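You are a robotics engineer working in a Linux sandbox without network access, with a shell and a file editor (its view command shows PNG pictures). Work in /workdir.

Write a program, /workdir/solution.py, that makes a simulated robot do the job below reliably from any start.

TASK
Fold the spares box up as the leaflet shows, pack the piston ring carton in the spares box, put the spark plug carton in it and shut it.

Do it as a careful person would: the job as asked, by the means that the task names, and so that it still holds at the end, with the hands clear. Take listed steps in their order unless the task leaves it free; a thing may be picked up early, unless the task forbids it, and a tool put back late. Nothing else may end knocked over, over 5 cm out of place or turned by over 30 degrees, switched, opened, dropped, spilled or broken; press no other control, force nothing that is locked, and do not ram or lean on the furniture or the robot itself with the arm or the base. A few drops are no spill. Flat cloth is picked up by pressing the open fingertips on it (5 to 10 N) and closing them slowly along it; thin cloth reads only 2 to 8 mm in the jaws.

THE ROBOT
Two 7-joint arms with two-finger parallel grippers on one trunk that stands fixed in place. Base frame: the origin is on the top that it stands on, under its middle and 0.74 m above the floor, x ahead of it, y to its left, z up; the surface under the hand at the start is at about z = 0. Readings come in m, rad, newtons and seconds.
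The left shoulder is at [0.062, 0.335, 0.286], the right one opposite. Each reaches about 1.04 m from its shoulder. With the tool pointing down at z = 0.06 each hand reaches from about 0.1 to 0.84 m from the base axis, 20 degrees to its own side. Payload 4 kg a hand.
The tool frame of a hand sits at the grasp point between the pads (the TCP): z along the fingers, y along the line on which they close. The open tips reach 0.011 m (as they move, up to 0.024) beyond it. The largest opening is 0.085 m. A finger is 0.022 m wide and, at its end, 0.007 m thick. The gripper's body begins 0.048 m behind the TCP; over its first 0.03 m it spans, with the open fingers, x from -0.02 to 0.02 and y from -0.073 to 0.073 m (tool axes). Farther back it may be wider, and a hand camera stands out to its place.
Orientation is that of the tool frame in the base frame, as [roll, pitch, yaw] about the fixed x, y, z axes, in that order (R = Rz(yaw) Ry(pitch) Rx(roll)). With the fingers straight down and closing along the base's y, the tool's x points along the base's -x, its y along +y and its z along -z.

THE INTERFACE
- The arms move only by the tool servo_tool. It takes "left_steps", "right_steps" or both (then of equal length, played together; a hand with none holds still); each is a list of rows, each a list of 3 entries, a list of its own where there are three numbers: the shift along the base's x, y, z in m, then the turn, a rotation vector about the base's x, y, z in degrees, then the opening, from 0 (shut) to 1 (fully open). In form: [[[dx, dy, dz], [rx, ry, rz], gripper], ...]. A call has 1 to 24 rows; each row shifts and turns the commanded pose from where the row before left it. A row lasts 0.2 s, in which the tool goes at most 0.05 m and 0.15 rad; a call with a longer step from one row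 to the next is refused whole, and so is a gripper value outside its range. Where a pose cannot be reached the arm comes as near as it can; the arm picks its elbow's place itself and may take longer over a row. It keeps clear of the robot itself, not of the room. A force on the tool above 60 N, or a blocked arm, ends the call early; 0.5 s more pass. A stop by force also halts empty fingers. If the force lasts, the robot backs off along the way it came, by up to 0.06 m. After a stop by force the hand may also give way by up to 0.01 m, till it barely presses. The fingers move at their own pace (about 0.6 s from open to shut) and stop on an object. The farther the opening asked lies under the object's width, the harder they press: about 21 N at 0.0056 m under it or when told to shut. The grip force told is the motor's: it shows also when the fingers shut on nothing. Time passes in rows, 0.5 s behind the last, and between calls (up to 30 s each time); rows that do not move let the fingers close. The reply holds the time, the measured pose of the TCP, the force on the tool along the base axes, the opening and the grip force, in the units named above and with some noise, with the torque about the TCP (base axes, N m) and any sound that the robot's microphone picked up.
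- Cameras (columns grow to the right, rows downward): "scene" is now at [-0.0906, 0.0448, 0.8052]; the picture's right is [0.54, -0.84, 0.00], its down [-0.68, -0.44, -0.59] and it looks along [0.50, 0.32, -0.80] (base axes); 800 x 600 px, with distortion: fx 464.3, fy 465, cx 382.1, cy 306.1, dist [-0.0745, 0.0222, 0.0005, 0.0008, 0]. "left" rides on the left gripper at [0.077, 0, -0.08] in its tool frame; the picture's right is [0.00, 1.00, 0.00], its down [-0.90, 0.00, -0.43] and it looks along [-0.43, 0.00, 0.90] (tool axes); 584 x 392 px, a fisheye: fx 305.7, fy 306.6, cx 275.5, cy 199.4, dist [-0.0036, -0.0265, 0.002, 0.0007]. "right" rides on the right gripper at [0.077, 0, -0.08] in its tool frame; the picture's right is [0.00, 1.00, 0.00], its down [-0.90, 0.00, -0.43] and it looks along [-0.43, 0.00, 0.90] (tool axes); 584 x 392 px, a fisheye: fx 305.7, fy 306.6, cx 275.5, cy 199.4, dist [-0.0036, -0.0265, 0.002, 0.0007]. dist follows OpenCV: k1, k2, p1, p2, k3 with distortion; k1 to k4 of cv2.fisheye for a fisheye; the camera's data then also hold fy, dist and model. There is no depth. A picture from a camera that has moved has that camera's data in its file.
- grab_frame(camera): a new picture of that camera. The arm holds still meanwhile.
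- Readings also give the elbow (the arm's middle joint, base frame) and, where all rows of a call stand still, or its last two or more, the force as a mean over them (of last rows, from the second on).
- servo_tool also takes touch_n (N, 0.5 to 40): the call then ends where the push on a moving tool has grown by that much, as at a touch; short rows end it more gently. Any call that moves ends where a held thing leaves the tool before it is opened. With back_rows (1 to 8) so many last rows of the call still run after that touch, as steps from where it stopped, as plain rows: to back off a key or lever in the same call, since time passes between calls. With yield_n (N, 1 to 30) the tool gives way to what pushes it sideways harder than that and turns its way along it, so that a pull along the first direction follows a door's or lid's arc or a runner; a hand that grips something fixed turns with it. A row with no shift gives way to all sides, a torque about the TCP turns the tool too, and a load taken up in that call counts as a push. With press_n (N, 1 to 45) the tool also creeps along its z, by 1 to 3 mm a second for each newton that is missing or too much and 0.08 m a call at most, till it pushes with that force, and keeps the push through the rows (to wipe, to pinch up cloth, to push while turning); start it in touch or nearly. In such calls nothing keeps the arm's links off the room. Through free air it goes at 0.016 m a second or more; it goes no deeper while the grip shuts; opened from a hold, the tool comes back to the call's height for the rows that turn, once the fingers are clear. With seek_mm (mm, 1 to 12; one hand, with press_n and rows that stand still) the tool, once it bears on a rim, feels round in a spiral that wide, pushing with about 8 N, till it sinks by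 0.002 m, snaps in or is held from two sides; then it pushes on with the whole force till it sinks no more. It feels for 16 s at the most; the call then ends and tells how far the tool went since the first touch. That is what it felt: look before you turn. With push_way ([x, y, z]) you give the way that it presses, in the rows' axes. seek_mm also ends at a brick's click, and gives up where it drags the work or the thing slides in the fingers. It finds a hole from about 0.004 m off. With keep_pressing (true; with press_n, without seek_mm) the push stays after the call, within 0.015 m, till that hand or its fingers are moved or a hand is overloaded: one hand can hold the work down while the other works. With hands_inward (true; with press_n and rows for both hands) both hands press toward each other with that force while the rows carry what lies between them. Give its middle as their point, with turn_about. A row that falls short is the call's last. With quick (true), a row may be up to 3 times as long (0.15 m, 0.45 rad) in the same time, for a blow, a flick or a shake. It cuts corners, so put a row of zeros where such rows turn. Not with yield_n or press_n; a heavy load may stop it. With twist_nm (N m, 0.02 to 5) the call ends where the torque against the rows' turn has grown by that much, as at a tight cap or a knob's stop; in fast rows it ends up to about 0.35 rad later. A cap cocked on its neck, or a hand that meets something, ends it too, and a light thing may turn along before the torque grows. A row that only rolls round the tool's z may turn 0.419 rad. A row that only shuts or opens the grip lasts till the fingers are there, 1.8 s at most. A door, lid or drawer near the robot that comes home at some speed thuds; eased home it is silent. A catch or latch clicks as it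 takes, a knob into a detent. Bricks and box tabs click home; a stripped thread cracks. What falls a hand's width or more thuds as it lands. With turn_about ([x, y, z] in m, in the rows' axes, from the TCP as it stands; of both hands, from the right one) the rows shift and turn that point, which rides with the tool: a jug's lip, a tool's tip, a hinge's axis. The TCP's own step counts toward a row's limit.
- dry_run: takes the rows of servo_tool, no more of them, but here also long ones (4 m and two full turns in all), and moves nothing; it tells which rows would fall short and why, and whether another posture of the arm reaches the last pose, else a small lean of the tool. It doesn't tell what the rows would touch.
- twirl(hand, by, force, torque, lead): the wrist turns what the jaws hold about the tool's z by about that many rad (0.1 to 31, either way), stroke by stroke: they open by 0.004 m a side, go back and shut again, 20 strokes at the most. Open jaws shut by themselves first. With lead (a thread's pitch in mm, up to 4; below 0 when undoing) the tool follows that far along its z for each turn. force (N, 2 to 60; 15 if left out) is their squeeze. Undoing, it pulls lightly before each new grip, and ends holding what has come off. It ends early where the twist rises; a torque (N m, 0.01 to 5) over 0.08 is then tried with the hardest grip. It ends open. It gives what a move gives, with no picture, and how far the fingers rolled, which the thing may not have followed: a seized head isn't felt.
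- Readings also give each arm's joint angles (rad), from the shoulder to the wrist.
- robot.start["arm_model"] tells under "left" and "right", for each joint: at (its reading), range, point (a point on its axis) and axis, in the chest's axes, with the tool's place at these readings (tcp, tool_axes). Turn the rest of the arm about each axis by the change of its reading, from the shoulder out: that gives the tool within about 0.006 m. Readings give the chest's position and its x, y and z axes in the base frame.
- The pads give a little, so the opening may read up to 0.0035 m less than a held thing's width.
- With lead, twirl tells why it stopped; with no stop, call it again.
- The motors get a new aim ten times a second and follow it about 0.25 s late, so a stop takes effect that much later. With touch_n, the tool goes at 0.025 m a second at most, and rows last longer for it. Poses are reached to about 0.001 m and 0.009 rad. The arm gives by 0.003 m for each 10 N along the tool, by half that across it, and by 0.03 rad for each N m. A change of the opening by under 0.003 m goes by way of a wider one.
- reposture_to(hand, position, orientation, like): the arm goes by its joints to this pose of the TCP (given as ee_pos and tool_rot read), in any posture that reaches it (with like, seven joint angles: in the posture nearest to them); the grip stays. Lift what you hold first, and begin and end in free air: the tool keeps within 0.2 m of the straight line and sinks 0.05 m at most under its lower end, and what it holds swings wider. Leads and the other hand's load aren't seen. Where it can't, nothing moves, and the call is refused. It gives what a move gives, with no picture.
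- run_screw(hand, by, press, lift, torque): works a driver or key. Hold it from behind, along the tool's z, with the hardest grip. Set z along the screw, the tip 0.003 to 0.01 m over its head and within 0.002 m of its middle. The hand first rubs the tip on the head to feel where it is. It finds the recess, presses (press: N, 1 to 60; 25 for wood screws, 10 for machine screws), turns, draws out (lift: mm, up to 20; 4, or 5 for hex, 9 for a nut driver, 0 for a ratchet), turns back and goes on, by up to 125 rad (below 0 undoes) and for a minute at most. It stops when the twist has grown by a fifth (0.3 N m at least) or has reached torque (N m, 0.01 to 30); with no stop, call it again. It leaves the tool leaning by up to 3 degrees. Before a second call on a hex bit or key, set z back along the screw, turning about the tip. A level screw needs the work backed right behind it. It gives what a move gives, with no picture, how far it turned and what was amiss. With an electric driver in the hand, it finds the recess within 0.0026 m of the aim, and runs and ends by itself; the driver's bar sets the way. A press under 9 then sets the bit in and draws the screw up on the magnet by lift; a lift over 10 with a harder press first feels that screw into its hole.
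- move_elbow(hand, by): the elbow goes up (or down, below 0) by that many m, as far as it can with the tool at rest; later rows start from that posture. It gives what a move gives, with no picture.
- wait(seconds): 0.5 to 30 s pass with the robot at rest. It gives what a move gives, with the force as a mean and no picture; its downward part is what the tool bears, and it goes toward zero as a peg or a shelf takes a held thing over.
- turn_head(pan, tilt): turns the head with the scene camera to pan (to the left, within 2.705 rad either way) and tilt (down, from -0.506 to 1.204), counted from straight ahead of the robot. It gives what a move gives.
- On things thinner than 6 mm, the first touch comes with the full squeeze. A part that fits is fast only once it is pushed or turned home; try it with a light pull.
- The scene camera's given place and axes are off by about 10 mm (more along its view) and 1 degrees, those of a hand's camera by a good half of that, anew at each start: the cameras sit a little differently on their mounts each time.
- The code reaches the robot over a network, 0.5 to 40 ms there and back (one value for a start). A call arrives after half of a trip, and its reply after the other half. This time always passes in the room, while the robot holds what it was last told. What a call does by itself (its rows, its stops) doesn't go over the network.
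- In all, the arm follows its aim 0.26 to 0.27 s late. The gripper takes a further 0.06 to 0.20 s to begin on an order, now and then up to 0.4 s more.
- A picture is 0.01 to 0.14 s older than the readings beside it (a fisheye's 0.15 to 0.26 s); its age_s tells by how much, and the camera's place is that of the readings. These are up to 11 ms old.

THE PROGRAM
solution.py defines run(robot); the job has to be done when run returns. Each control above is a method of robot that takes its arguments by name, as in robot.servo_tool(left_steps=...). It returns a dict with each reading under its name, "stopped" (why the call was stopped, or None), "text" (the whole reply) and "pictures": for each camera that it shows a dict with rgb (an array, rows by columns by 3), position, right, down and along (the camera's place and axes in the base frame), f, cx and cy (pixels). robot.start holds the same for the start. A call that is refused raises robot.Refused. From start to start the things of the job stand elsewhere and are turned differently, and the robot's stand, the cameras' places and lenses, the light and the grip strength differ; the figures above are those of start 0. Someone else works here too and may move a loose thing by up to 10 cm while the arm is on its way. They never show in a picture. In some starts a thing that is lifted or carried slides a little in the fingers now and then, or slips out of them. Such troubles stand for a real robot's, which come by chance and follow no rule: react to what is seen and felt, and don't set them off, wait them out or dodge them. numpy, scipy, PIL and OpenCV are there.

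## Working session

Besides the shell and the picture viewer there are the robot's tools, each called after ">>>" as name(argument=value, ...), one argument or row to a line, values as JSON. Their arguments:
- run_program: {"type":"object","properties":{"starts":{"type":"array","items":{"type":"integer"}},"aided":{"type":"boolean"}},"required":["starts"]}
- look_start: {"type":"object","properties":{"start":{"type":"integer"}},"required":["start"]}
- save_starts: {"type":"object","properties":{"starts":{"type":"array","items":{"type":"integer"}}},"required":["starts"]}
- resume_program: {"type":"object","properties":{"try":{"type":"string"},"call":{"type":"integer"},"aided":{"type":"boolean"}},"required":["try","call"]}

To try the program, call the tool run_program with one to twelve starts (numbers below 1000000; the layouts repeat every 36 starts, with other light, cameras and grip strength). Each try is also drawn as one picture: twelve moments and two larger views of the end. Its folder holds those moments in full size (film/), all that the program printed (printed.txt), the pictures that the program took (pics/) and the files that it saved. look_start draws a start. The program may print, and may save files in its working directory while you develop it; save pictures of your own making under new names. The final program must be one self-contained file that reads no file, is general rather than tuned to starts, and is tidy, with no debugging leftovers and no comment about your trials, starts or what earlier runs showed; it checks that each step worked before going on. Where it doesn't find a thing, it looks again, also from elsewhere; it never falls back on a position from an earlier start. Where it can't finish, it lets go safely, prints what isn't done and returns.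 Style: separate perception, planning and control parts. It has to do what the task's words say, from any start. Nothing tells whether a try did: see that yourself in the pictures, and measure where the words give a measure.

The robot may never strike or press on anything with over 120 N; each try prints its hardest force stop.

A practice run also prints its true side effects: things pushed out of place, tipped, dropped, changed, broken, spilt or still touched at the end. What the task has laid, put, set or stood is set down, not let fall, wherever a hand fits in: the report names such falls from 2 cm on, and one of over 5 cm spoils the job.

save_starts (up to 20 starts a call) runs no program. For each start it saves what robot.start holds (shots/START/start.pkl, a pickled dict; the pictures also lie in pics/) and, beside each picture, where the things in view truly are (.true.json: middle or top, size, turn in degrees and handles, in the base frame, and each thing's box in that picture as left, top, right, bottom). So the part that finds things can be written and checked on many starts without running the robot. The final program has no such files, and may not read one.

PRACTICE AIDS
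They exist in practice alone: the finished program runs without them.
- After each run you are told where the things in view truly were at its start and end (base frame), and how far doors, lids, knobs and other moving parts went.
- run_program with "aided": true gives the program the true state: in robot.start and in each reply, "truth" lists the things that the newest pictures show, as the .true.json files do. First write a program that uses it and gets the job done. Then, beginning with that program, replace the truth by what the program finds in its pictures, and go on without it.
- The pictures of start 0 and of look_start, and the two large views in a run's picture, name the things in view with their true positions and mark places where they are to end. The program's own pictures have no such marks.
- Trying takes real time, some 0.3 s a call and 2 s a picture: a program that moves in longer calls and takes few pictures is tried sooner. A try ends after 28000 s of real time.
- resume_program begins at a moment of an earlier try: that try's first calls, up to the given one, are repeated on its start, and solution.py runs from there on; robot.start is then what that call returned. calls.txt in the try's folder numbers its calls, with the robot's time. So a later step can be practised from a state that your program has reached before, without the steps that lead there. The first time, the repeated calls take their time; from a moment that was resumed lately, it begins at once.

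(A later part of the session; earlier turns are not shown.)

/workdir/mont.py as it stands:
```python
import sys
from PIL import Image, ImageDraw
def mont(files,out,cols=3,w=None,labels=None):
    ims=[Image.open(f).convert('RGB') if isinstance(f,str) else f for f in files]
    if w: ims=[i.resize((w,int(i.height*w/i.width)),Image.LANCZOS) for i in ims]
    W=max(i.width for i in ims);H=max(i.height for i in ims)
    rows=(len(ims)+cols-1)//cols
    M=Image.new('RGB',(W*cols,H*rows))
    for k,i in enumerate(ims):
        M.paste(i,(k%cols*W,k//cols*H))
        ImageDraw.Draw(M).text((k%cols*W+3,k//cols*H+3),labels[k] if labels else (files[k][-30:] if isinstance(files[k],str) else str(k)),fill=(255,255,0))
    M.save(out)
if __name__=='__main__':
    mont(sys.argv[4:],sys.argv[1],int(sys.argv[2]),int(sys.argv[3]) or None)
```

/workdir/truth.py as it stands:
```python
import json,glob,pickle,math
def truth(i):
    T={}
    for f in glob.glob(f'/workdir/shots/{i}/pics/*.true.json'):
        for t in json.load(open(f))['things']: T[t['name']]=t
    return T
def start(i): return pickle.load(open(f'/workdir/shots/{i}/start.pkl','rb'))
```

View /workdir/v/a.png

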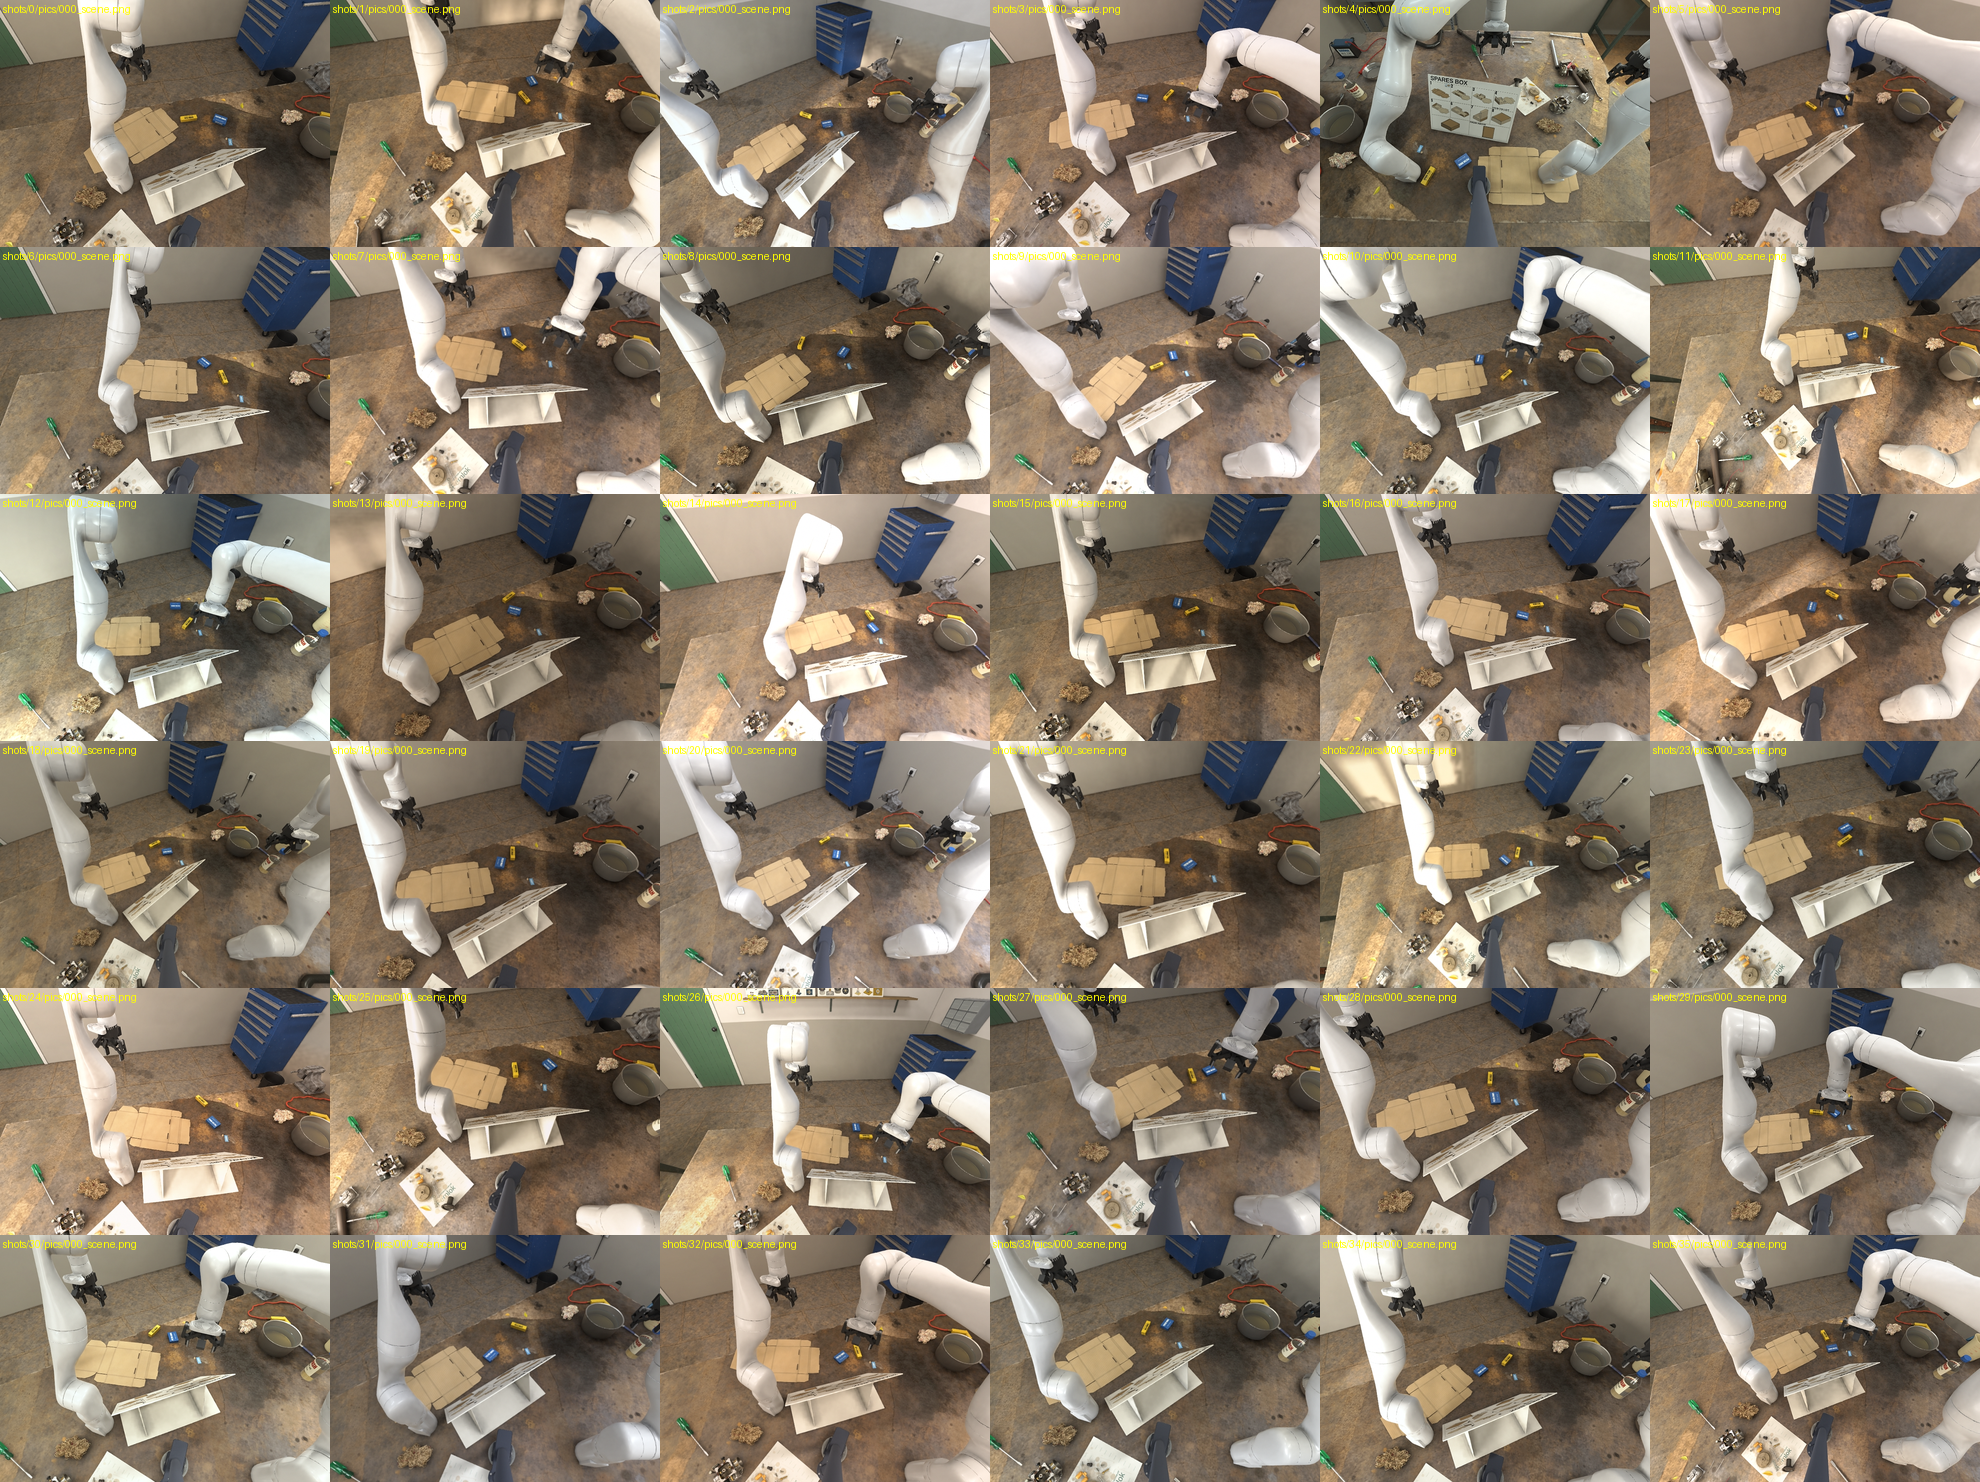

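```bash
cd /workdir; python3 - <<'E'
from PIL import Image
im=Image.open('shots/4/pics/000_scene.png').crop((250,165,490,360)); im.resize((1200,975),Image.LANCZOS).save('v/a.png')
from truth import *
import numpy as np
rel={}
for i in range(36):
    T=truth(i); b=T['spares box']
    c=np.array(b['centre'])
    ax=[ (n,t) for n,t in T.items() if n in('spares box front wall','spares box inner wall','spares box wall top')]
    if not ax: continue
    # u = toward front
    a=np.radians(b['yaw']-90); u=np.array([np.cos(a),np.sin(a),0])
    if (np.array(ax[0][1]['centre'])-c)@u<0: u=-u
    v=np.cross([0,0,1],u); R=np.array([u,v,[0,0,1]])
    for n,t in T.items():
        if n.startswith('spares box ') and 'pivot' in t:
            rel.setdefault(n,[]).append(np.r_[R@(np.array(t['centre'])-c),R@(np.array(t['pivot'])-c),R@t['axis'],R@(np.array(t.get('handles',[[0,0,0]])[0])-c) if 'handles' in t else [0,0,0],t['shut_open']])
np.set_printoptions(precision=4,suppress=True,linewidth=200)
for n,r in rel.items():
    r=np.array(r); print(n,len(r),np.median(r,0)[[0,1,3,4,6,7,9,10,12,13]], r.std(0)[:2])
for i in range(36):
    T=truth(i)
    if 'box leaflet' in T: print(i,T['box leaflet'])
print([t for t in truth(4).values()])
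E
```

```text
spares box right front ear 25 [ 0.0978  0.1121  0.0683  0.1128 -0.0039 -0.9998  0.1205  0.1075 90.      0.    ] [0.0006 0.0007]
spares box right side 28 [ 0.0003  0.1124  0.0002  0.0864  0.9998 -0.0042  0.      0.     90.      0.    ] [0.0007 0.0004]
spares box front wall 25 [ 0.0971 -0.0003  0.0715 -0.0001 -0.0039 -0.9998  0.      0.     90.      0.    ] [0.0004 0.0007]
spares box wall top 25 [ 0.1261 -0.0001  0.1225 -0.0005 -0.0039 -0.9998  0.      0.     90.      0.    ] [0.0004 0.0009]
spares box inner wall 21 [ 0.1544 -0.0003  0.1294 -0.0003 -0.0028 -0.999   0.1717 -0.0004 90.      0.    ] [0.0005 0.0009]
spares box right back ear 29 [-0.0965  0.1125 -0.0678  0.1131  0.0039  0.9998 -0.1183  0.1081 90.      0.    ] [0.0006 0.0006]
spares box back wall 28 [-0.0974  0.0003 -0.0716  0.0003  0.0042  0.9998  0.      0.     90.      0.    ] [0.0003 0.0006]
spares box left front ear 12 [ 0.0971 -0.1118  0.068  -0.1127 -0.0029 -0.9988  0.1199 -0.1016 90.      0.    ] [0.0008 0.0007]
spares box left side 5 [-0.0003 -0.1122 -0.0005 -0.0864 -1.0024  0.0028  0.      0.     90.      0.    ] [0.0007 0.0004]
spares box right lid wing 27 [-0.1921  0.1019 -0.1891  0.0825  0.9998 -0.0045 -0.2038  0.1179 90.      0.    ] [0.0006 0.001 ]
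spares box lid 22 [-0.1892  0.0009 -0.1225  0.0006  0.0046  0.9998  0.      0.     90.      0.    ] [0.0004 0.0009]
spares box lid flap 10 [-0.277   0.0011 -0.2557  0.0012  0.0052  0.9998 -0.2905  0.0011 90.      0.    ] [0.0005 0.0012]
spares box left lid wing 5 [-0.1927 -0.1011 -0.1894 -0.0816 -0.9998  0.0046 -0.2047 -0.1163 90.      0.    ] [0.0002 0.0006]
spares box left back ear 4 [-0.0977 -0.1116 -0.0686 -0.1124  0.0037  0.9992 -0.1194 -0.1009 90.      0.    ] [0.0007 0.0005]
1 {'name': 'box leaflet', 'centre': [0.219, 0.036, 0.133], 'size': [0.42, 0.193, 0.265], 'yaw': 139.0, 'tilt': 0, 'foot_top_z': [0.0, 0.265], 'box': [-56, -84, 82, 171]}
3 {'name': 'box leaflet', 'centre': [0.232, 0.059, 0.133], 'size': [0.42, 0.193, 0.265], 'yaw': 137.0, 'tilt': 0, 'foot_top_z': [0.0, 0.265], 'box': [-55, -102, 107, 163]}
4 {'name': 'box leaflet', 'centre': [0.351, 0.041, 0.133], 'size': [0.42, 0.193, 0.265], 'yaw': -101.0, 'tilt': 0, 'foot_top_z': [0.0, 0.265], 'box': [-39, -68, 603, 137]}
5 {'name': 'box leaflet', 'centre': [0.223, 0.061, 0.133], 'size': [0.42, 0.193, 0.265], 'yaw': 143.0, 'tilt': 0, 'foot_top_z': [0.0, 0.265], 'box': [-55, -75, 50, 157]}
7 {'name': 'box leaflet', 'centre': [0.203, 0.075, 0.133], 'size': [0.42, 0.193, 0.265], 'yaw': 125.0, 'tilt': 0, 'foot_top_z': [0.0, 0.265], 'box': [-55, -121, 168, 161]}
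10 {'name': 'box leaflet', 'centre': [0.228, 0.025, 0.133], 'size': [0.42, 0.193, 0.265], 'yaw': 131.0, 'tilt': 0, 'foot_top_z': [0.0, 0.265], 'box': [-56, -100, 145, 186]}
12 {'name': 'box leaflet', 'centre': [0.209, 0.063, 0.133], 'size': [0.42, 0.193, 0.265], 'yaw': 127.0, 'tilt': 0, 'foot_top_z': [0.0, 0.265], 'box': [-52, -101, 104, 132]}
26 {'name': 'box leaflet', 'centre': [0.223, 0.089, 0.133], 'size': [0.42, 0.193, 0.265], 'yaw': 126.0, 'tilt': 0, 'foot_top_z': [0.0, 0.265], 'box': [-55, -111, 143, 166]}
27 {'name': 'box leaflet', 'centre': [0.21, 0.042, 0.133], 'size': [0.42, 0.193, 0.265], 'yaw': 130.0, 'tilt': 0, 'foot_top_z': [0.0, 0.265], 'box': [-56, -115, 153, 179]}
29 {'name': 'box leaflet', 'centre': [0.212, 0.057, 0.133], 'size': [0.42, 0.193, 0.265], 'yaw': 131.0, 'tilt': 0, 'foot_top_z': [0.0, 0.265], 'box': [-55, -119, 161, 158]}
30 {'name': 'box leaflet', 'centre': [0.213, 0.085, 0.133], 'size': [0.42, 0.193, 0.265], 'yaw': 127.0, 'tilt': 0, 'foot_top_z': [0.0, 0.265], 'box': [-51, -108, 124, 128]}
32 {'name': 'box leaflet', 'centre': [0.202, 0.077, 0.133], 'size': [0.42, 0.193, 0.265], 'yaw': 132.0, 'tilt': 0, 'foot_top_z': [0.0, 0.265], 'box': [-54, -110, 129, 146]}
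35 {'name': 'box leaflet', 'centre': [0.216, 0.068, 0.133], 'size': [0.42, 0.193, 0.265], 'yaw': 135.0, 'tilt': 0, 'foot_top_z': [0.0, 0.265], 'box': [-56, -122, 171, 181]}
[{'name': 'spares box', 'centre': [0.061, -0.174, 0.002], 'size': [0.173, 0.143, 0.003], 'yaw': 179.0, 'tilt': 0, 'foot_top_z': [0.0, 0.003]}, {'name': 'piston ring carton', 'centre': [0.118, 0.08, 0.009], 'size': [0.07, 0.05, 0.018], 'yaw': 126.0, 'tilt': 0, 'foot_top_z': [0.0, 0.018], 'box': [352, -127, 375, -118]}, {'name': 'spares box inside', 'top': [0.061, -0.176, 0.003], 'size': [0.146, 0.106], 'yaw': 179.0}, {'name': 'spark plug carton', 'centre': [0.044, 0.241, 0.011], 'size': [0.088, 0.024, 0.022], 'yaw': -25.0, 'tilt': 0, 'foot_top_z': [0.0, 0.022]}, {'name': 'idle screw', 'centre': [0.433, -0.502, 0.079], 'handles': [[0.433, -0.502, 0.084]], 'moves': 'turns', 'axis': [0.0, 0.0, -1.0], 'pivot': [0.433, -0.502, 0.07], 'now': 180.0, 'shut_open': [0.0, 540.0], 'box': [-30, 86, -16, 100]}, {'name': 'pilot jet', 'centre': [0.445, -0.465, 0.083], 'size': [0.006, 0.007, 0.02], 'yaw': -70.0, 'tilt': 0, 'foot_top_z': [0.073, 0.093], 'box': [-19, 94, -13, 101]}, {'name': 'throttle lever', 'centre': [0.42, -0.493, 0.047], 'handles': [[0.415, -0.502, 0.058]], 'moves': 'turns', 'axis': [-0.94, -0.34, 0.0], 'pivot': [0.45, -0.479, 0.044], 'now': -0.0, 'shut_open': [0.0, 75.0], 'box': [-18, 70, -7, 83]}, {'name': 'choke knob', 'centre': [0.398, -0.468, 0.054], 'handles': [[0.393, -0.47, 0.054]], 'moves': 'slides', 'axis': [-0.94, -0.34, 0.0], 'now': 0.0, 'shut_open': [0.0, 0.013], 'box': [-10, 55, 1, 69]}, {'name': 'float bowl', 'centre': [0.522, -0.646, 0.02], 'size': [0.061, 0.059, 0.04], 'yaw': -48.0, 'tilt': 0, 'foot_top_z': [0.0, 0.04], 'box': [-41, 118, -11, 165]}, {'name': 'fallen leaf', 'centre':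 [0.502, -0.739, 0.001], 'size': [0.026, 0.009, 0.002], 'yaw': -95.0, 'tilt': 0, 'foot_top_z': [0.0, 0.002], 'box': [-45, 136, -40, 142]}, {'name': 'stripped carburettor', 'centre': [0.443, -0.458, 0.046], 'size': [0.102, 0.088, 0.091], 'yaw': -70.0, 'tilt': 0, 'foot_top_z': [0.0, 0.091], 'box': [-29, 42, 50, 133]}, {'name': 'float pin', 'centre': [0.503, -0.574, 0.001], 'size': [0.03, 0.003, 0.003], 'yaw': -37.0, 'tilt': 0, 'foot_top_z': [0.0, 0.003], 'box': [-11, 121, -7, 136]}, {'name': 'jet needle', 'centre': [0.52, -0.539, 0.001], 'size': [0.056, 0.003, 0.003], 'yaw': -44.0, 'tilt': 1, 'foot_top_z': [-0.001, 0.003], 'box': [-2, 122, 7, 146]}, {'name': 'box leaflet', 'centre': [0.351, 0.041, 0.133], 'size': [0.42, 0.193, 0.265], 'yaw': -101.0, 'tilt': 0, 'foot_top_z': [0.0, 0.265], 'box': [-39, -68, 603, 137]}, {'name': 'big screwdriver', 'centre': [0.256, -0.611, 0.013], 'size': [0.236, 0.03, 0.026], 'yaw': 33.0, 'tilt': 0, 'foot_top_z': [0.0, 0.026], 'box': [-38, 0, 8, 68]}]
```

View /workdir/v/a.png

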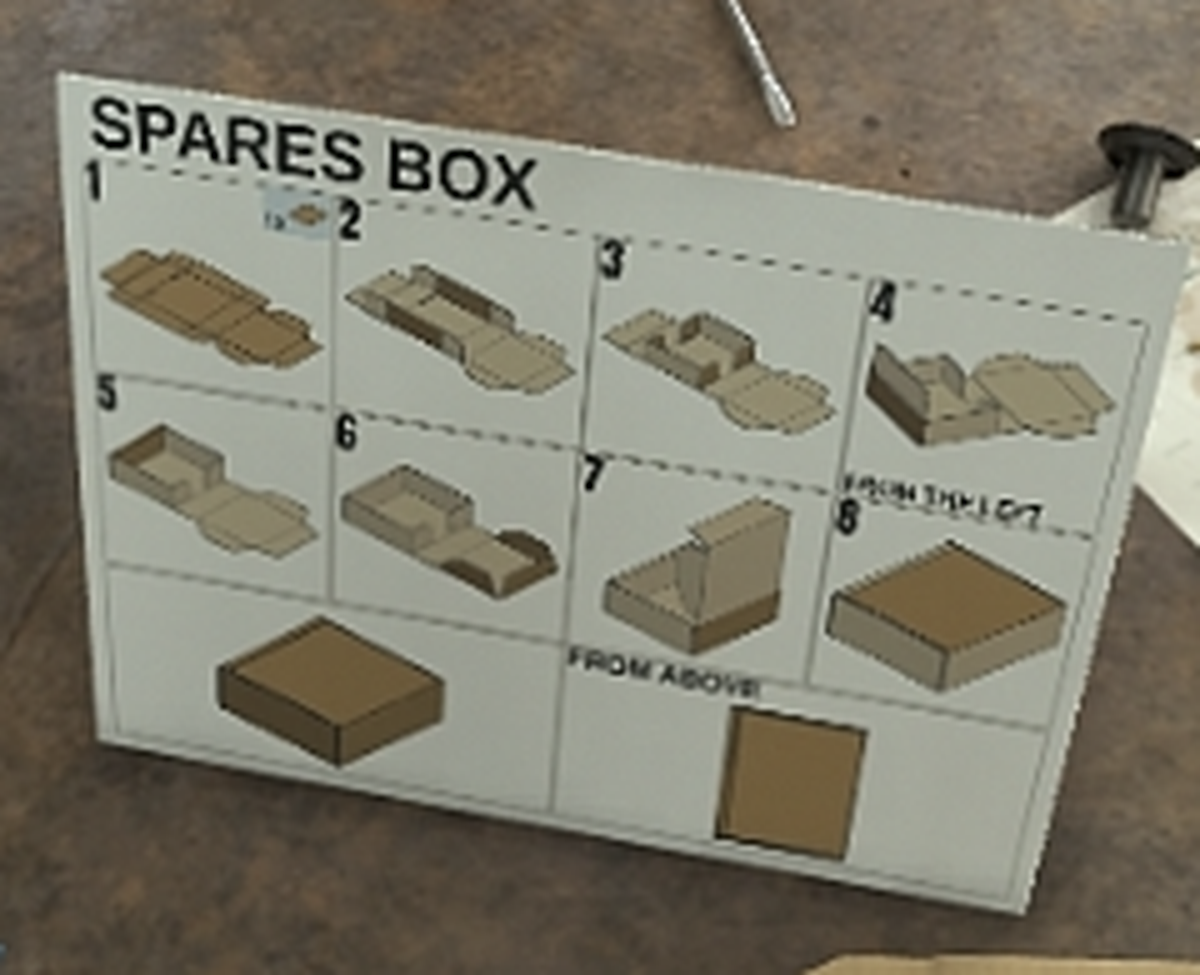

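```bash
cd /workdir; cat > solution.py <<'E'
import numpy as np, time, os
from scipy.spatial.transform import Rotation as Rot
def Rof(rpy): return Rot.from_euler('xyz',rpy).as_matrix()
DOWN=np.diag([-1.,1,-1])
def Rz(d): return Rot.from_euler('z',d,degrees=True).as_matrix()
def Ry(d): return Rot.from_euler('y',d,degrees=True).as_matrix()
def run(robot):
    print(os.getcwd(), os.listdir('.'), os.path.exists('/workdir/mont.py'))
    st={'r':robot.start}
    def go(h,p,R,g=1):
        r=st['r']; p0=np.array(r[h+'_ee_pos']); R0=Rof(r[h+'_tool_rot'])
        dp=np.array(p)-p0; rv=Rot.from_matrix(R@R0.T).as_rotvec()
        n=int(max(np.linalg.norm(dp)/0.04,np.linalg.norm(rv)/0.13))+1
        rows=[[list(dp/n),list(np.degrees(rv/n)),g]]*n
        for i in range(0,n,24):
            t=time.time()
            r=robot.servo_tool(**{h+'_steps':rows[i:i+24]})
            print(time.time()-t, r['pictures'].keys()); print(r['text'])
        st['r']=r
    T={t['name']:t for t in robot.start['truth']}
    print(robot.start['truth'])
    c=np.array(T['spares box']['centre']); yaw=T['spares box']['yaw']-90
    u=Rz(yaw)[:,0]; v=Rz(yaw)[:,1]
    # camera straight down
    Rc=Rz(yaw)@Ry(25.5)@DOWN
    for du,h in((-0.05,0.33),(0.09,0.2),(-0.17,0.2)):
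        cam=c+u*du+[0,0,h]
        go('left',cam-Rc@[0.077,0,-0.08],Rc)
        t=time.time(); r=robot.grab_frame(camera='left'); print(time.time()-t, r.keys())
    # leaflet
    a=137-90
    Rc=Rz(a+180)@Ry(-25)@DOWN
    go('left',[0.42,0.3,0.3],Rz(a-90)@DOWN)
    go('left',[0.36,0.22,0.2],Rc)
    robot.grab_frame(camera='left')
    robot.grab_frame(camera='scene')
E
```

```text
(no output)
```

>>> run_program(
  starts=[3],
  aided=true,
)

```text
start 3: the program ran to its end; ended at 14 s after 10 calls; force stops 0; side effects: none; picture: runs/003_start3/film.png
truly, at the start (base frame, m): spares box middle [0.261, 0.509, 0.002], turned 44.0 degrees; piston ring carton middle [0.518, 0.384, 0.009], turned 108.0 degrees; spares box inside top [0.26, 0.511, 0.003], turned 44.0 degrees; spark plug carton middle [0.619, 0.249, 0.011], turned -9.0 degrees; box leaflet middle [0.232, 0.059, 0.133], turned 137.0 degrees; sweet wrapper middle [0.514, 0.076, 0.0], its own corners [[0.527, 0.094, 0.0], [0.492, 0.075, 0.0], [0.5, 0.059, 0.0], [0.535, 0.078, 0.0]], 100% lying open; pebble middle [0.52, 0.099, 0.002], turned -175.0 degrees; spares box right front ear middle [0.41, 0.516, 0.002], turned to -0.0 degrees (shut 90.0, open 0.0); spares box right side middle [0.343, 0.587, 0.002], turned to -0.0 degrees (shut 90.0, open 0.0); spares box right back ear middle [0.276, 0.657, 0.002], turned to 0.0 degrees (shut 90.0, open 0.0); spares box front wall middle [0.328, 0.439, 0.002], turned to -0.0 degrees (shut 90.0, open 0.0); spares box wall top middle [0.348, 0.418, 0.002], turned to -0.0 degrees (shut 90.0, open 0.0); spares box inner wall middle [0.368, 0.397, 0.002], turned to -0.0 degrees (shut 90.0, open 0.0); spares box back wall middle [0.194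, 0.58, 0.002], turned to -0.0 degrees (shut 90.0, open 0.0); spares box right lid wing middle [0.202, 0.719, 0.002], turned to 0.0 degrees (shut 90.0, open 0.0); spares box left front ear middle [0.247, 0.362, 0.002], turned to -0.0 degrees (shut 90.0, open 0.0)
truly, at the end (base frame, m): spares box middle [0.261, 0.509, 0.002], turned 44.0 degrees; piston ring carton middle [0.518, 0.384, 0.009], turned 108.0 degrees; spares box inside top [0.26, 0.511, 0.003], turned 44.0 degrees; spark plug carton middle [0.619, 0.249, 0.011], turned -9.0 degrees; box leaflet middle [0.232, 0.059, 0.133], turned 137.0 degrees; spares box inner wall middle [0.368, 0.397, 0.002], turned to -0.0 degrees (shut 90.0, open 0.0); spares box left front ear middle [0.247, 0.362, 0.002], turned to -0.0 degrees (shut 90.0, open 0.0); pebble middle [0.52, 0.099, 0.002], turned -175.0 degrees; spares box wall top middle [0.348, 0.418, 0.002], turned to -0.0 degrees (shut 90.0, open 0.0); sweet wrapper middle [0.514, 0.076, 0.0], its own corners [[0.527, 0.094, 0.0], [0.492, 0.075, 0.0], [0.5, 0.059, 0.0], [0.535, 0.078, 0.0]], 100% lying open; spares box front wall middle [0.328, 0.439, 0.002], turned to -0.0 degrees (shut 90.0, open 0.0); spares box left side middle [0.18, 0.432, 0.002], turned to -0.0 degrees (shut 90.0, open 0.0); spares box right front ear middle [0.41, 0.516, 0.002], turned to -0.0 degrees (shut 90.0, open 0.0); spares box right side middle [0.343, 0.587, 0.002], turned to -0.0 degrees (shut 90.0, open 0.0); spares box left back ear middle [0.114, 0.502, 0.002], turned to 0.0 degrees (shut 90.0, open 0.0); spares box back wall middle [0.194, 0.58, 0.002], turned to -0.0 degrees (shut 90.0, open 0.0)
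truly, parts that move: spares box right front ear turns from 90 (shut) to 0 (open) degrees: -0 at the start, -0 to -0 on the way, -0 at the end; spares box right side turns from 90 (shut) to 0 (open) degrees: -0 at the start, -0 to -0 on the way, -0 at the end; spares box right back ear turns from 90 (shut) to 0 (open) degrees: 0 at the start, 0 to 0 on the way, 0 at the end; spares box front wall turns from 90 (shut) to 0 (open) degrees: -0 at the start, -0 to -0 on the way, -0 at the end; spares box wall top turns from 90 (shut) to 0 (open) degrees: -0 at the start, -0 to -0 on the way, -0 at the end; spares box inner wall turns from 90 (shut) to 0 (open) degrees: -0 at the start, -0 to -0 on the way, -0 at the end; spares box back wall turns from 90 (shut) to 0 (open) degrees: -0 at the start, -0 to -0 on the way, -0 at the end; spares box right lid wing turns from 90 (shut) to 0 (open) degrees: 0 at the start, 0 to 0 on the way, 0 at the end
eft_ee_pos: [0.1658, 0.6078, 0.0985]
left_tool_rot: [3.14, -0.441, 2.34]
left_force: [0.4, 0.1, 0.3]
left_torque: [0.0, 0.0, -0.04]
left_width: 0.0852
left_grip_force: 0.1
left_joint angles: [-0.3, 0.433, 0.581, 2.414, 0.581, 0.386, -2.049]
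left_elbow: [0.228, 0.3921, 0.6653]
right_ee_pos: [0.3745, 0.0351, 0.2454]
right_tool_rot: [3.141, 0.0, -3.141]
right_force: [-0.2, 0.1, 0.3]
right_torque: [0.01, -0.03, 0.03]
right_width: 0.0854
right_grip_force: 0.1
right_joint angles: [0.876, 0.459, 0.031, 1.463, -0.014, 1.22, 2.299]
right_elbow: [0.1831, -0.191, 0.6635]
left joints allow a turn about the tool's z of: [5.76, -2.967]
chest position: [0.0001, 0.0001, 0.2857]
chest axes: [[1.0, 0.0001, 0.0], [-0.0001, 1.0, 0.0], [0.0, 0.0, 1.0]]
head pan, tilt: [0.496, 1.018]
1.3628079891204834 dict_keys(['stopped', 'text', 'taken', 'truth', 'pictures'])
1.8071982860565186 dict_keys([])
time_s: 9.7
left_ee_pos: [0.4204, 0.3012, 0.3001]
left_tool_rot: [-3.14, -0.004, 2.393]
left_force: [-0.4, 0.2, -0.2]
left_torque: [-0.01, -0.05, 0.01]
left_width: 0.0852
left_grip_force: 0.1
left_joint angles: [0.23, 0.147, 0.178, 1.724, -0.026, 1.278, -2.438]
left_elbow: [0.1237, 0.3209, 0.7018]
right_ee_pos: [0.3745, 0.035, 0.2453]
right_tool_rot: [3.141, 0.0, -3.141]
right_force: [-0.4, -0.4, -1.0]
right_torque: [-0.02, -0.05, -0.05]
right_width: 0.0854
right_grip_force: 0.0
right_joint angles: [0.876, 0.459, 0.031, 1.463, -0.014, 1.22, 2.297]
right_elbow: [0.1831, -0.191, 0.6635]
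left joints allow a turn about the tool's z of: [5.585, -0.698]
chest position: [0.0001, 0.0001, 0.2857]
chest axes: [[1.0, 0.0, 0.0], [0.0, 1.0, 0.0], [0.0, 0.0, 1.0]]
head pan, tilt: [0.496, 1.018]
2.01839280128479 dict_keys([])
time_s: 13.6
left_ee_pos: [0.3609, 0.2187, 0.1998]
left_tool_rot: [-3.14, 0.438, 0.815]
left_force: [-0.6, 0.1, -0.1]
left_torque: [0.01, 0.01, 0.02]
left_width: 0.0852
left_grip_force: 0.2
left_joint angles: [-0.042, 0.365, -0.105, 1.894, -0.318, 1.192, -0.712]
left_elbow: [0.2088, 0.3398, 0.6776]
right_ee_pos: [0.3745, 0.035, 0.2452]
right_tool_rot: [3.141, 0.0, -3.141]
right_force: [-0.1, -0.4, 0.0]
right_torque: [0.02, -0.02, 0.01]
right_width: 0.0854
right_grip_force: 0.1
right_joint angles: [0.876, 0.459, 0.031, 1.463, -0.014, 1.22, 2.297]
right_elbow: [0.1856, -0.1907, 0.6634]
left joints allow a turn about the tool's z of: [5.411, -2.618]
chest position: [0.0001, 0.0001, 0.2857]
chest axes: [[1.0, 0.0, 0.0], [0.0, 1.0, 0.0], [0.0, 0.0, 1.0]]
head pan, tilt: [0.496, 1.018]
```

```bash
cd /workdir; ls -R runs/003_start3 | head -50; head -c 600 runs/003_start3/printed.txt; cat runs/003_start3/calls.txt | cut -c1-200; python3 mont.py v/a.png 2 1000 runs/003_start3/pics/*left.png
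```

```text
runs/003_start3:
calls.txt
film
film.png
pics
printed.txt
solution.py

runs/003_start3/film:
00_0s.png
01_0s.png
02_6s.png
03_6s.png
04_6s.png
05_14s.png
06_14s.png
07_14s.png
08_14s.png
09_14s.png
10_14s.png
11_14s.png

runs/003_start3/pics:
000_left.json
000_left.png
000_right.json
000_right.png
000_scene.json
000_scene.png
002_left.json
002_left.png
004_left.json
004_left.png
007_left.json
007_left.png
011_left.json
011_left.png
012_scene.json
012_scene.png
/workdir/runs/003_start3 ['.link', 'solution.py', 'printed.txt', 'pics'] True
[{'name': 'spares box', 'centre': [0.261, 0.509, 0.002], 'size': [0.173, 0.143, 0.003], 'yaw': 44.0, 'tilt': 0, 'foot_top_z': [0.0, 0.003]}, {'name': 'piston ring carton', 'centre': [0.518, 0.384, 0.009], 'size': [0.07, 0.05, 0.018], 'yaw': 108.0, 'tilt': 0, 'foot_top_z': [0.0, 0.018]}, {'name': 'spares box inside', 'top': [0.26, 0.511, 0.003], 'size': [0.146, 0.106], 'yaw': 44.0}, {'name': 'spark plug carton', 'centre': [0.619, 0.249, 0.011], 'size': [0.088, 0.024, 0.022], 'yaw': -9.0, 'tilt': 0, 'foot_top_z': [0.0,1 2.3 s servo_tool
2 2.3 s grab_frame
3 4.0 s servo_tool
4 4.0 s grab_frame
5 6.0 s servo_tool
6 6.0 s grab_frame
7 9.7 s servo_tool
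8 13.6 s servo_tool
9 13.6 s grab_frame
10 13.6 s grab_frame
```

View /workdir/v/a.png

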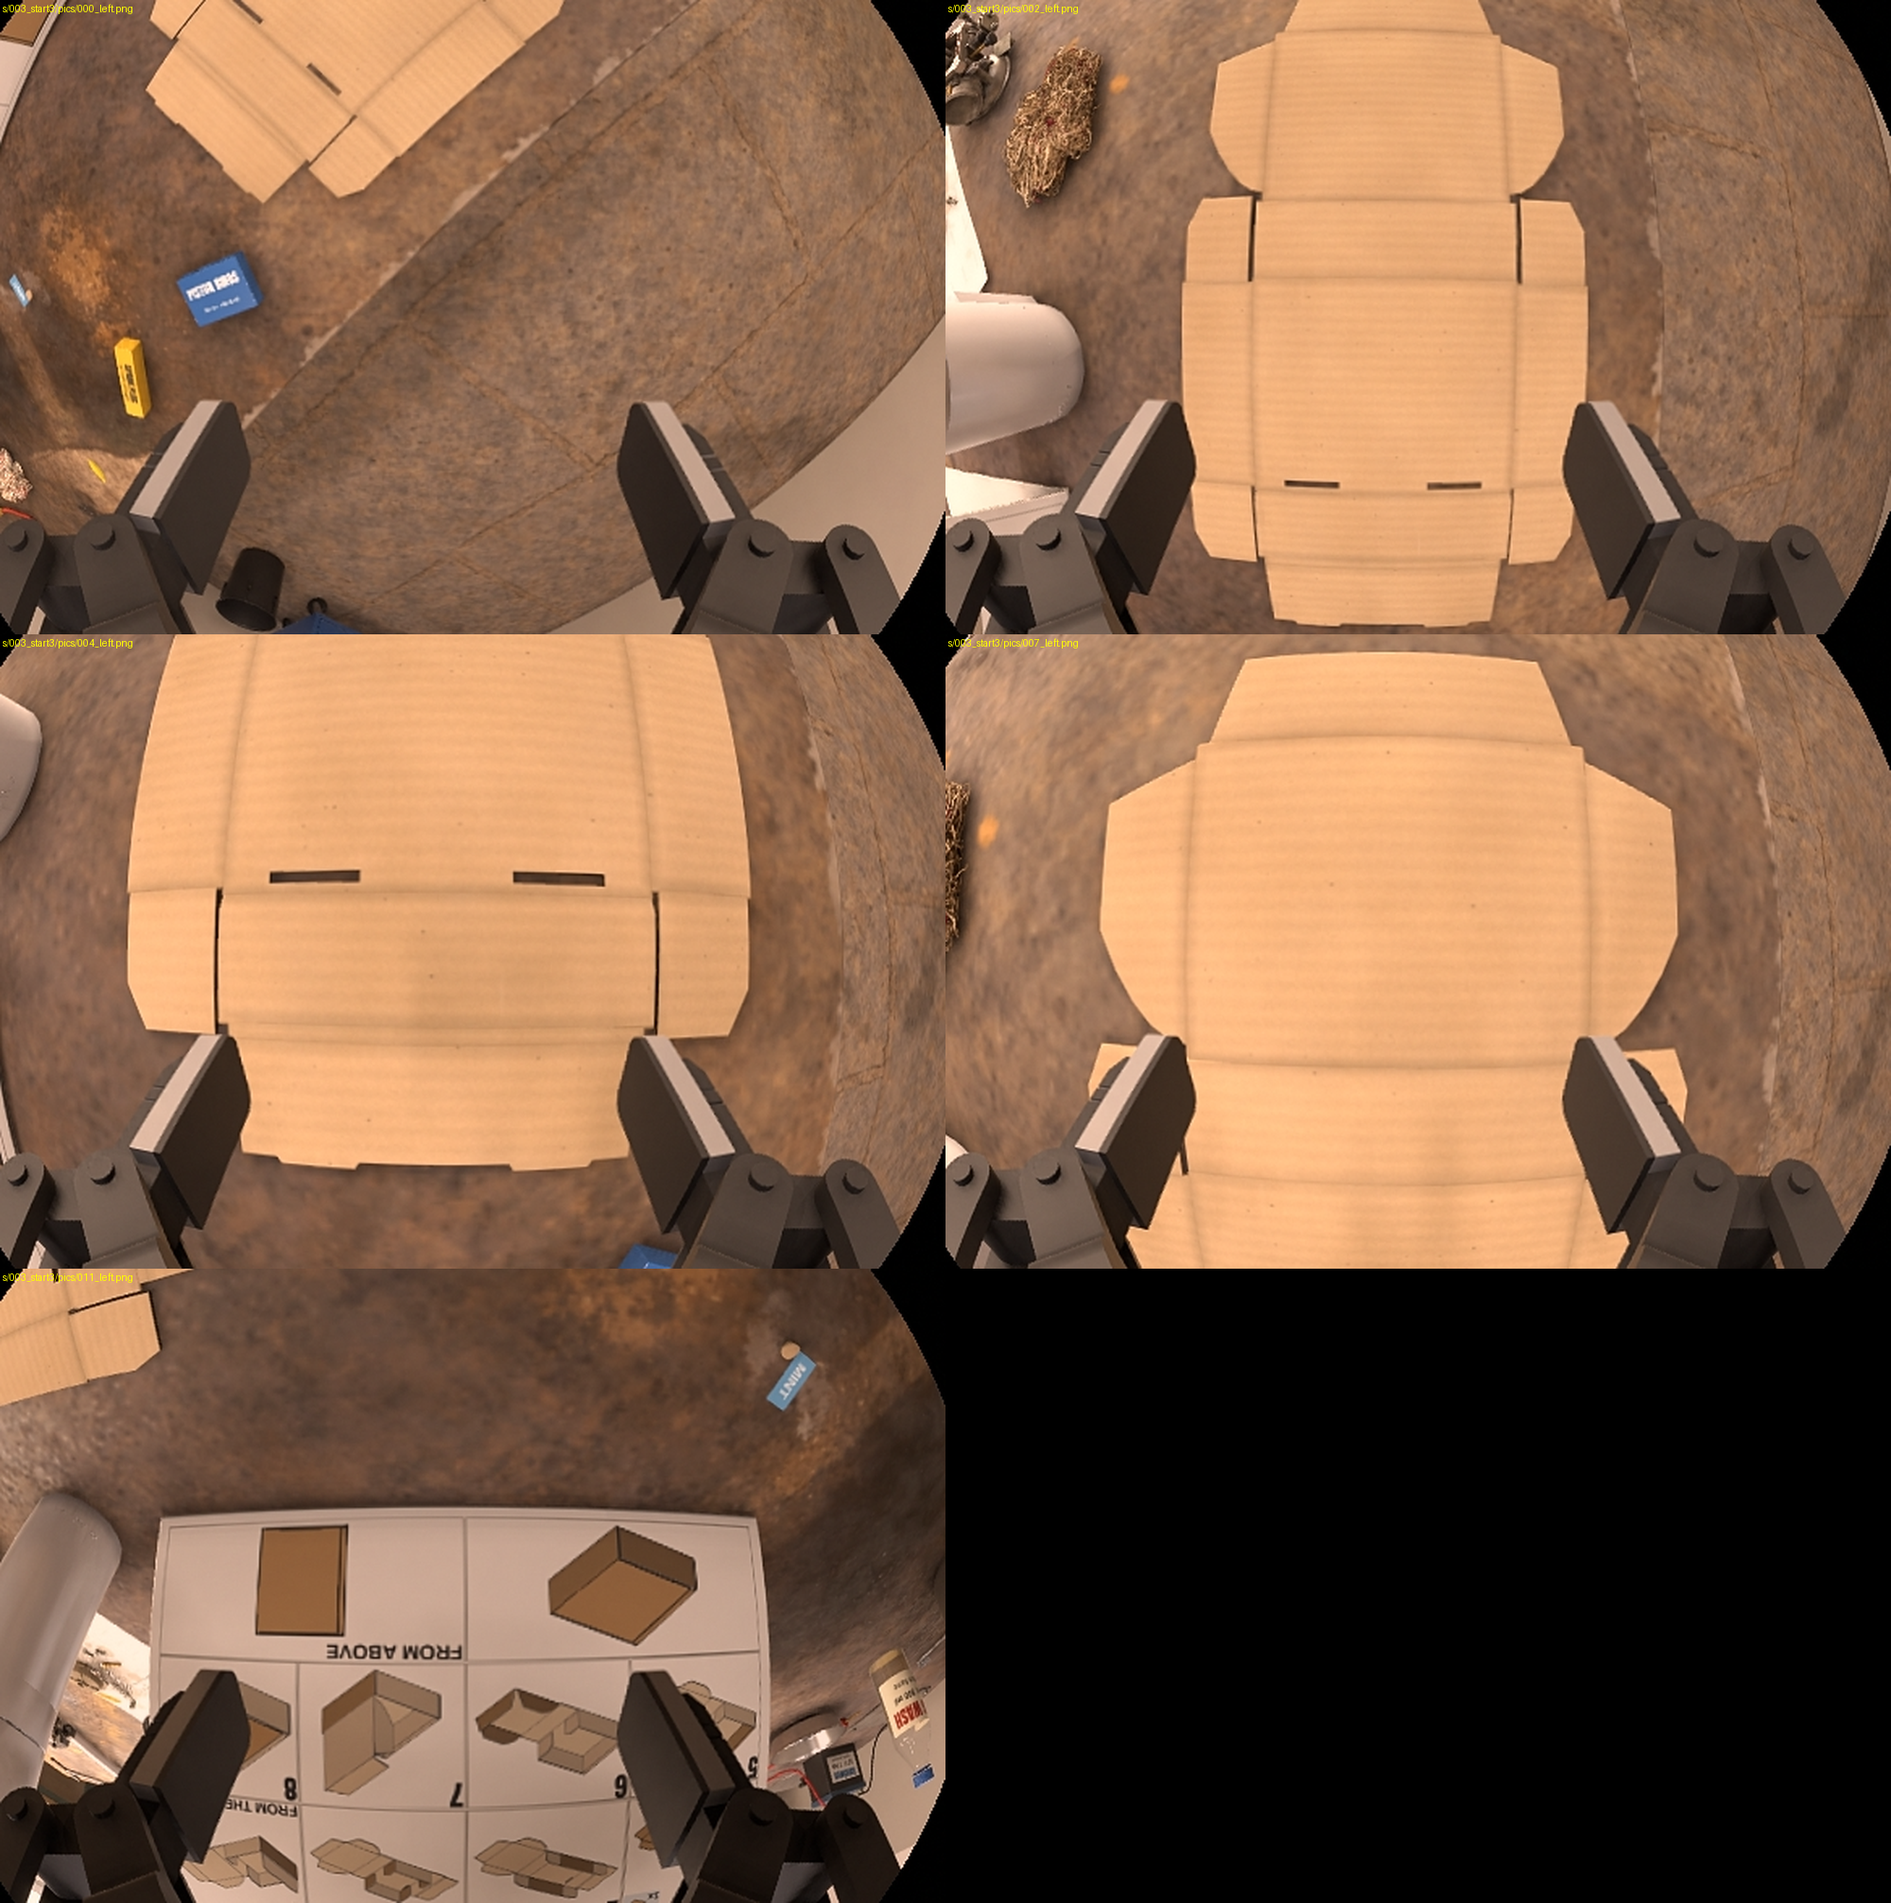

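View /workdir/runs/003_start3/film.png

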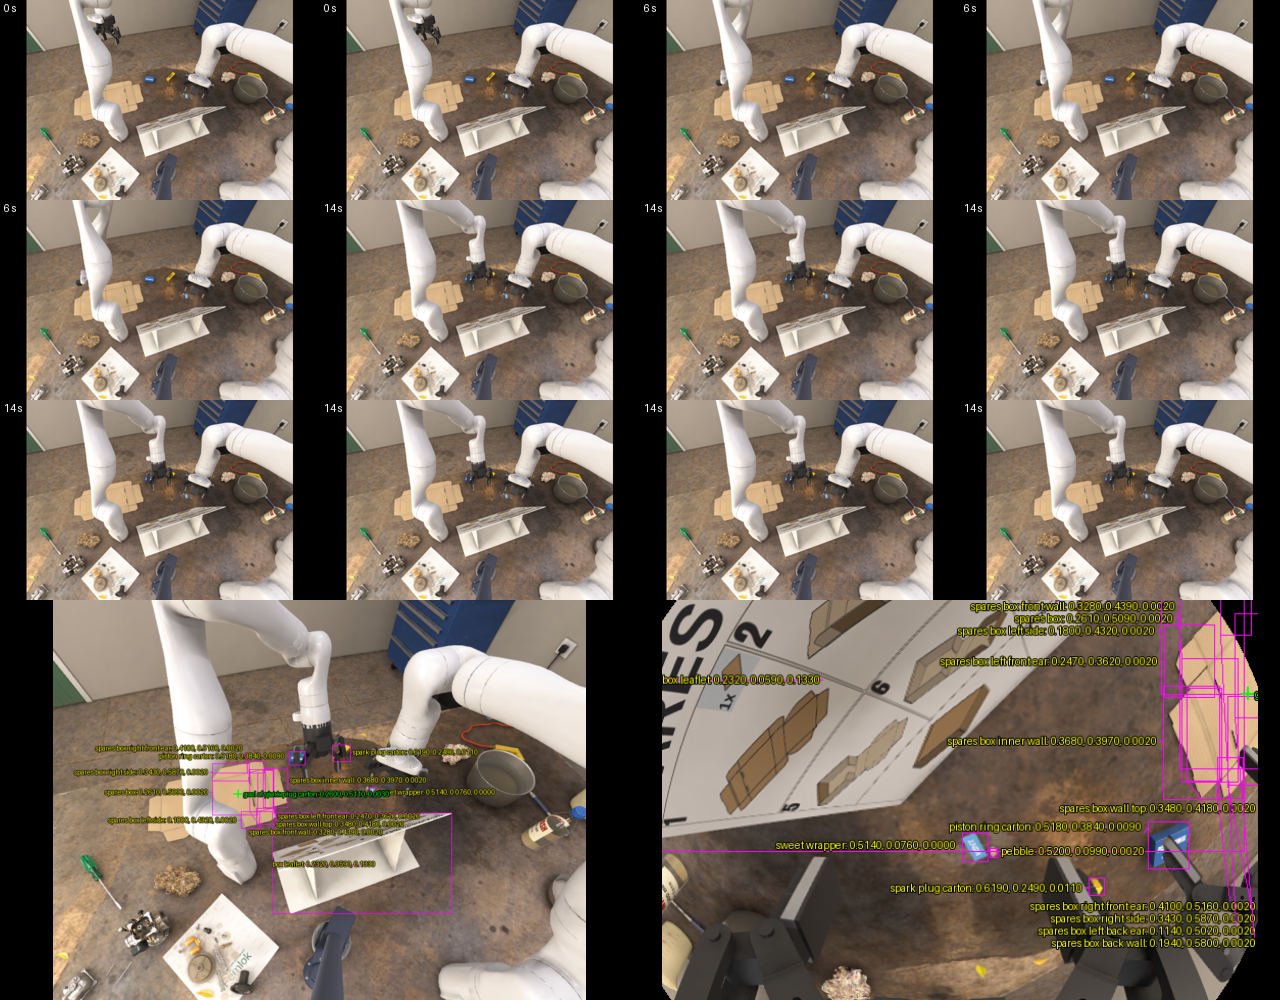

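```bash
cd /workdir; cat > dev.py <<'E'
import numpy as np, time, os, pickle
from scipy.spatial.transform import Rotation as Rot
np.set_printoptions(precision=4,suppress=True,linewidth=200)
def Rof(rpy): return Rot.from_euler('xyz',rpy).as_matrix()
DOWN=np.diag([-1.,1,-1])
def Rz(d): return Rot.from_euler('z',d,degrees=True).as_matrix()
def Ry(d): return Rot.from_euler('y',d,degrees=True).as_matrix()
def Rx(d): return Rot.from_euler('x',d,degrees=True).as_matrix()
def angles(r):
    return ' '.join('%s=%.0f'%(''.join(w[0] for w in t['name'].split()[2:])+('l' if t['name'].endswith('lid') else ''),t['now']) for t in sorted(r.get('truth',[]),key=lambda t:t['name']) if t['name'].startswith('spares box') and 'now' in t)
E
cat > solution.py <<'E'
import sys; sys.path.insert(0,'/workdir')
from dev import *
def run(robot):
    r0=robot.start
    cmd={h:[np.array(r0[h+'_ee_pos']),Rof(r0[h+'_tool_rot'])] for h in('left','right')}
    def go(h,p,R,g=1,step=0.04,**kw):
        p0,R0=cmd[h]
        dp=np.array(p)-p0; rv=Rot.from_matrix(R@R0.T).as_rotvec()
        n=int(max(np.linalg.norm(dp)/step,np.linalg.norm(rv)/0.13))+1
        rows=[[list(dp/n),list(np.degrees(rv/n)),g]]*n
        for i in range(0,n,24):
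            r=robot.servo_tool(**{h+'_steps':rows[i:i+24]},**kw)
        cmd[h]=[np.array(p,float),R]
        print(r['time_s'],r['stopped'],'err',np.array(r[h+'_ee_pos'])-p,np.degrees(Rot.from_matrix(Rof(r[h+'_tool_rot'])@R.T).as_rotvec()),r[h+'_force'],r[h+'_width'],len(r['truth']))
        return r
    a=137-90
    # leaflet: camera on the far side from the leaflet is flipped; look level-ish
    Rc=Rz(a)@Ry(75)@DOWN
    n=Rz(a)[:,0]; s=Rz(a)[:,1]; c=np.array([0.232,0.059,0])
    go('right',[0.5,-0.3,0.33],DOWN)
    go('left',[0.42,0.3,0.3],Rz(a-45)@DOWN)
    for off in(-0.09,0.09):
        Rc=Rz(a)@Ry(75)@DOWN
        Rc=Rz(a+180)@Ry(-35)@DOWN
        cam=c+n*0.24+s*off+[0,0,0.27]
        go('left',cam-Rc@[0.077,0,-0.08],Rc)
        robot.grab_frame(camera='left')
    go('left',[0.45,0.25,0.3],DOWN)
    go('left',[0.42,0.2,0.05],DOWN,0)
    r=go('left',[0.42,0.2,0.05],DOWN,0)
    r=go('left',[0.42,0.2,0.01],DOWN,0,step=0.002,touch_n=3); print(r['text'])
    for k in range(3):
        r=robot.servo_tool(left_steps=[[[0,0,0],[0,0,0],0]]*2); print(r['left_ee_pos'],r['left_force'])
    for dz in(0.002,-0.001,-0.001,-0.001,-0.001,-0.001,-0.001,0,0,0.001,0.001,0.001,0.001,0.001,0.001):
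        r=robot.servo_tool(left_steps=[[[0,0,dz],[0,0,0],0]]+[[[0,0,0],[0,0,0],0]]*3); print(dz,r['left_ee_pos'],r['left_force'])
    r=robot.servo_tool(left_steps=[[[0,0,0],[0,0,0],0]]*4,press_n=10,keep_pressing=True); print(r['text'])
    r=robot.servo_tool(right_steps=[[[0,0,0.01],[0,0,0],0]]*4); print(r['left_ee_pos'],r['left_force'])
    print(robot.dry_run(right_steps=[[[-0.15,0.7,-0.25],[0,0,60],0]]))
    r=robot.servo_tool(left_steps=[[[0,0,0.01],[0,0,0],0]]*2); print(r['left_ee_pos'],r['left_force'])
    for g in(0.1,0.25,0.5,0.75,1):
        r=robot.servo_tool(left_steps=[[[0,0,0],[0,0,0],g]]*4)
        r=robot.servo_tool(left_steps=[[[0,0,-0.002],[0,0,0],g]]*20,touch_n=2); print(g,r['left_width'],r['left_ee_pos'],r['left_force'])
        r=robot.servo_tool(left_steps=[[[0,0,0.01],[0,0,0],g]]*1)
E
```

```text
(no output)
```

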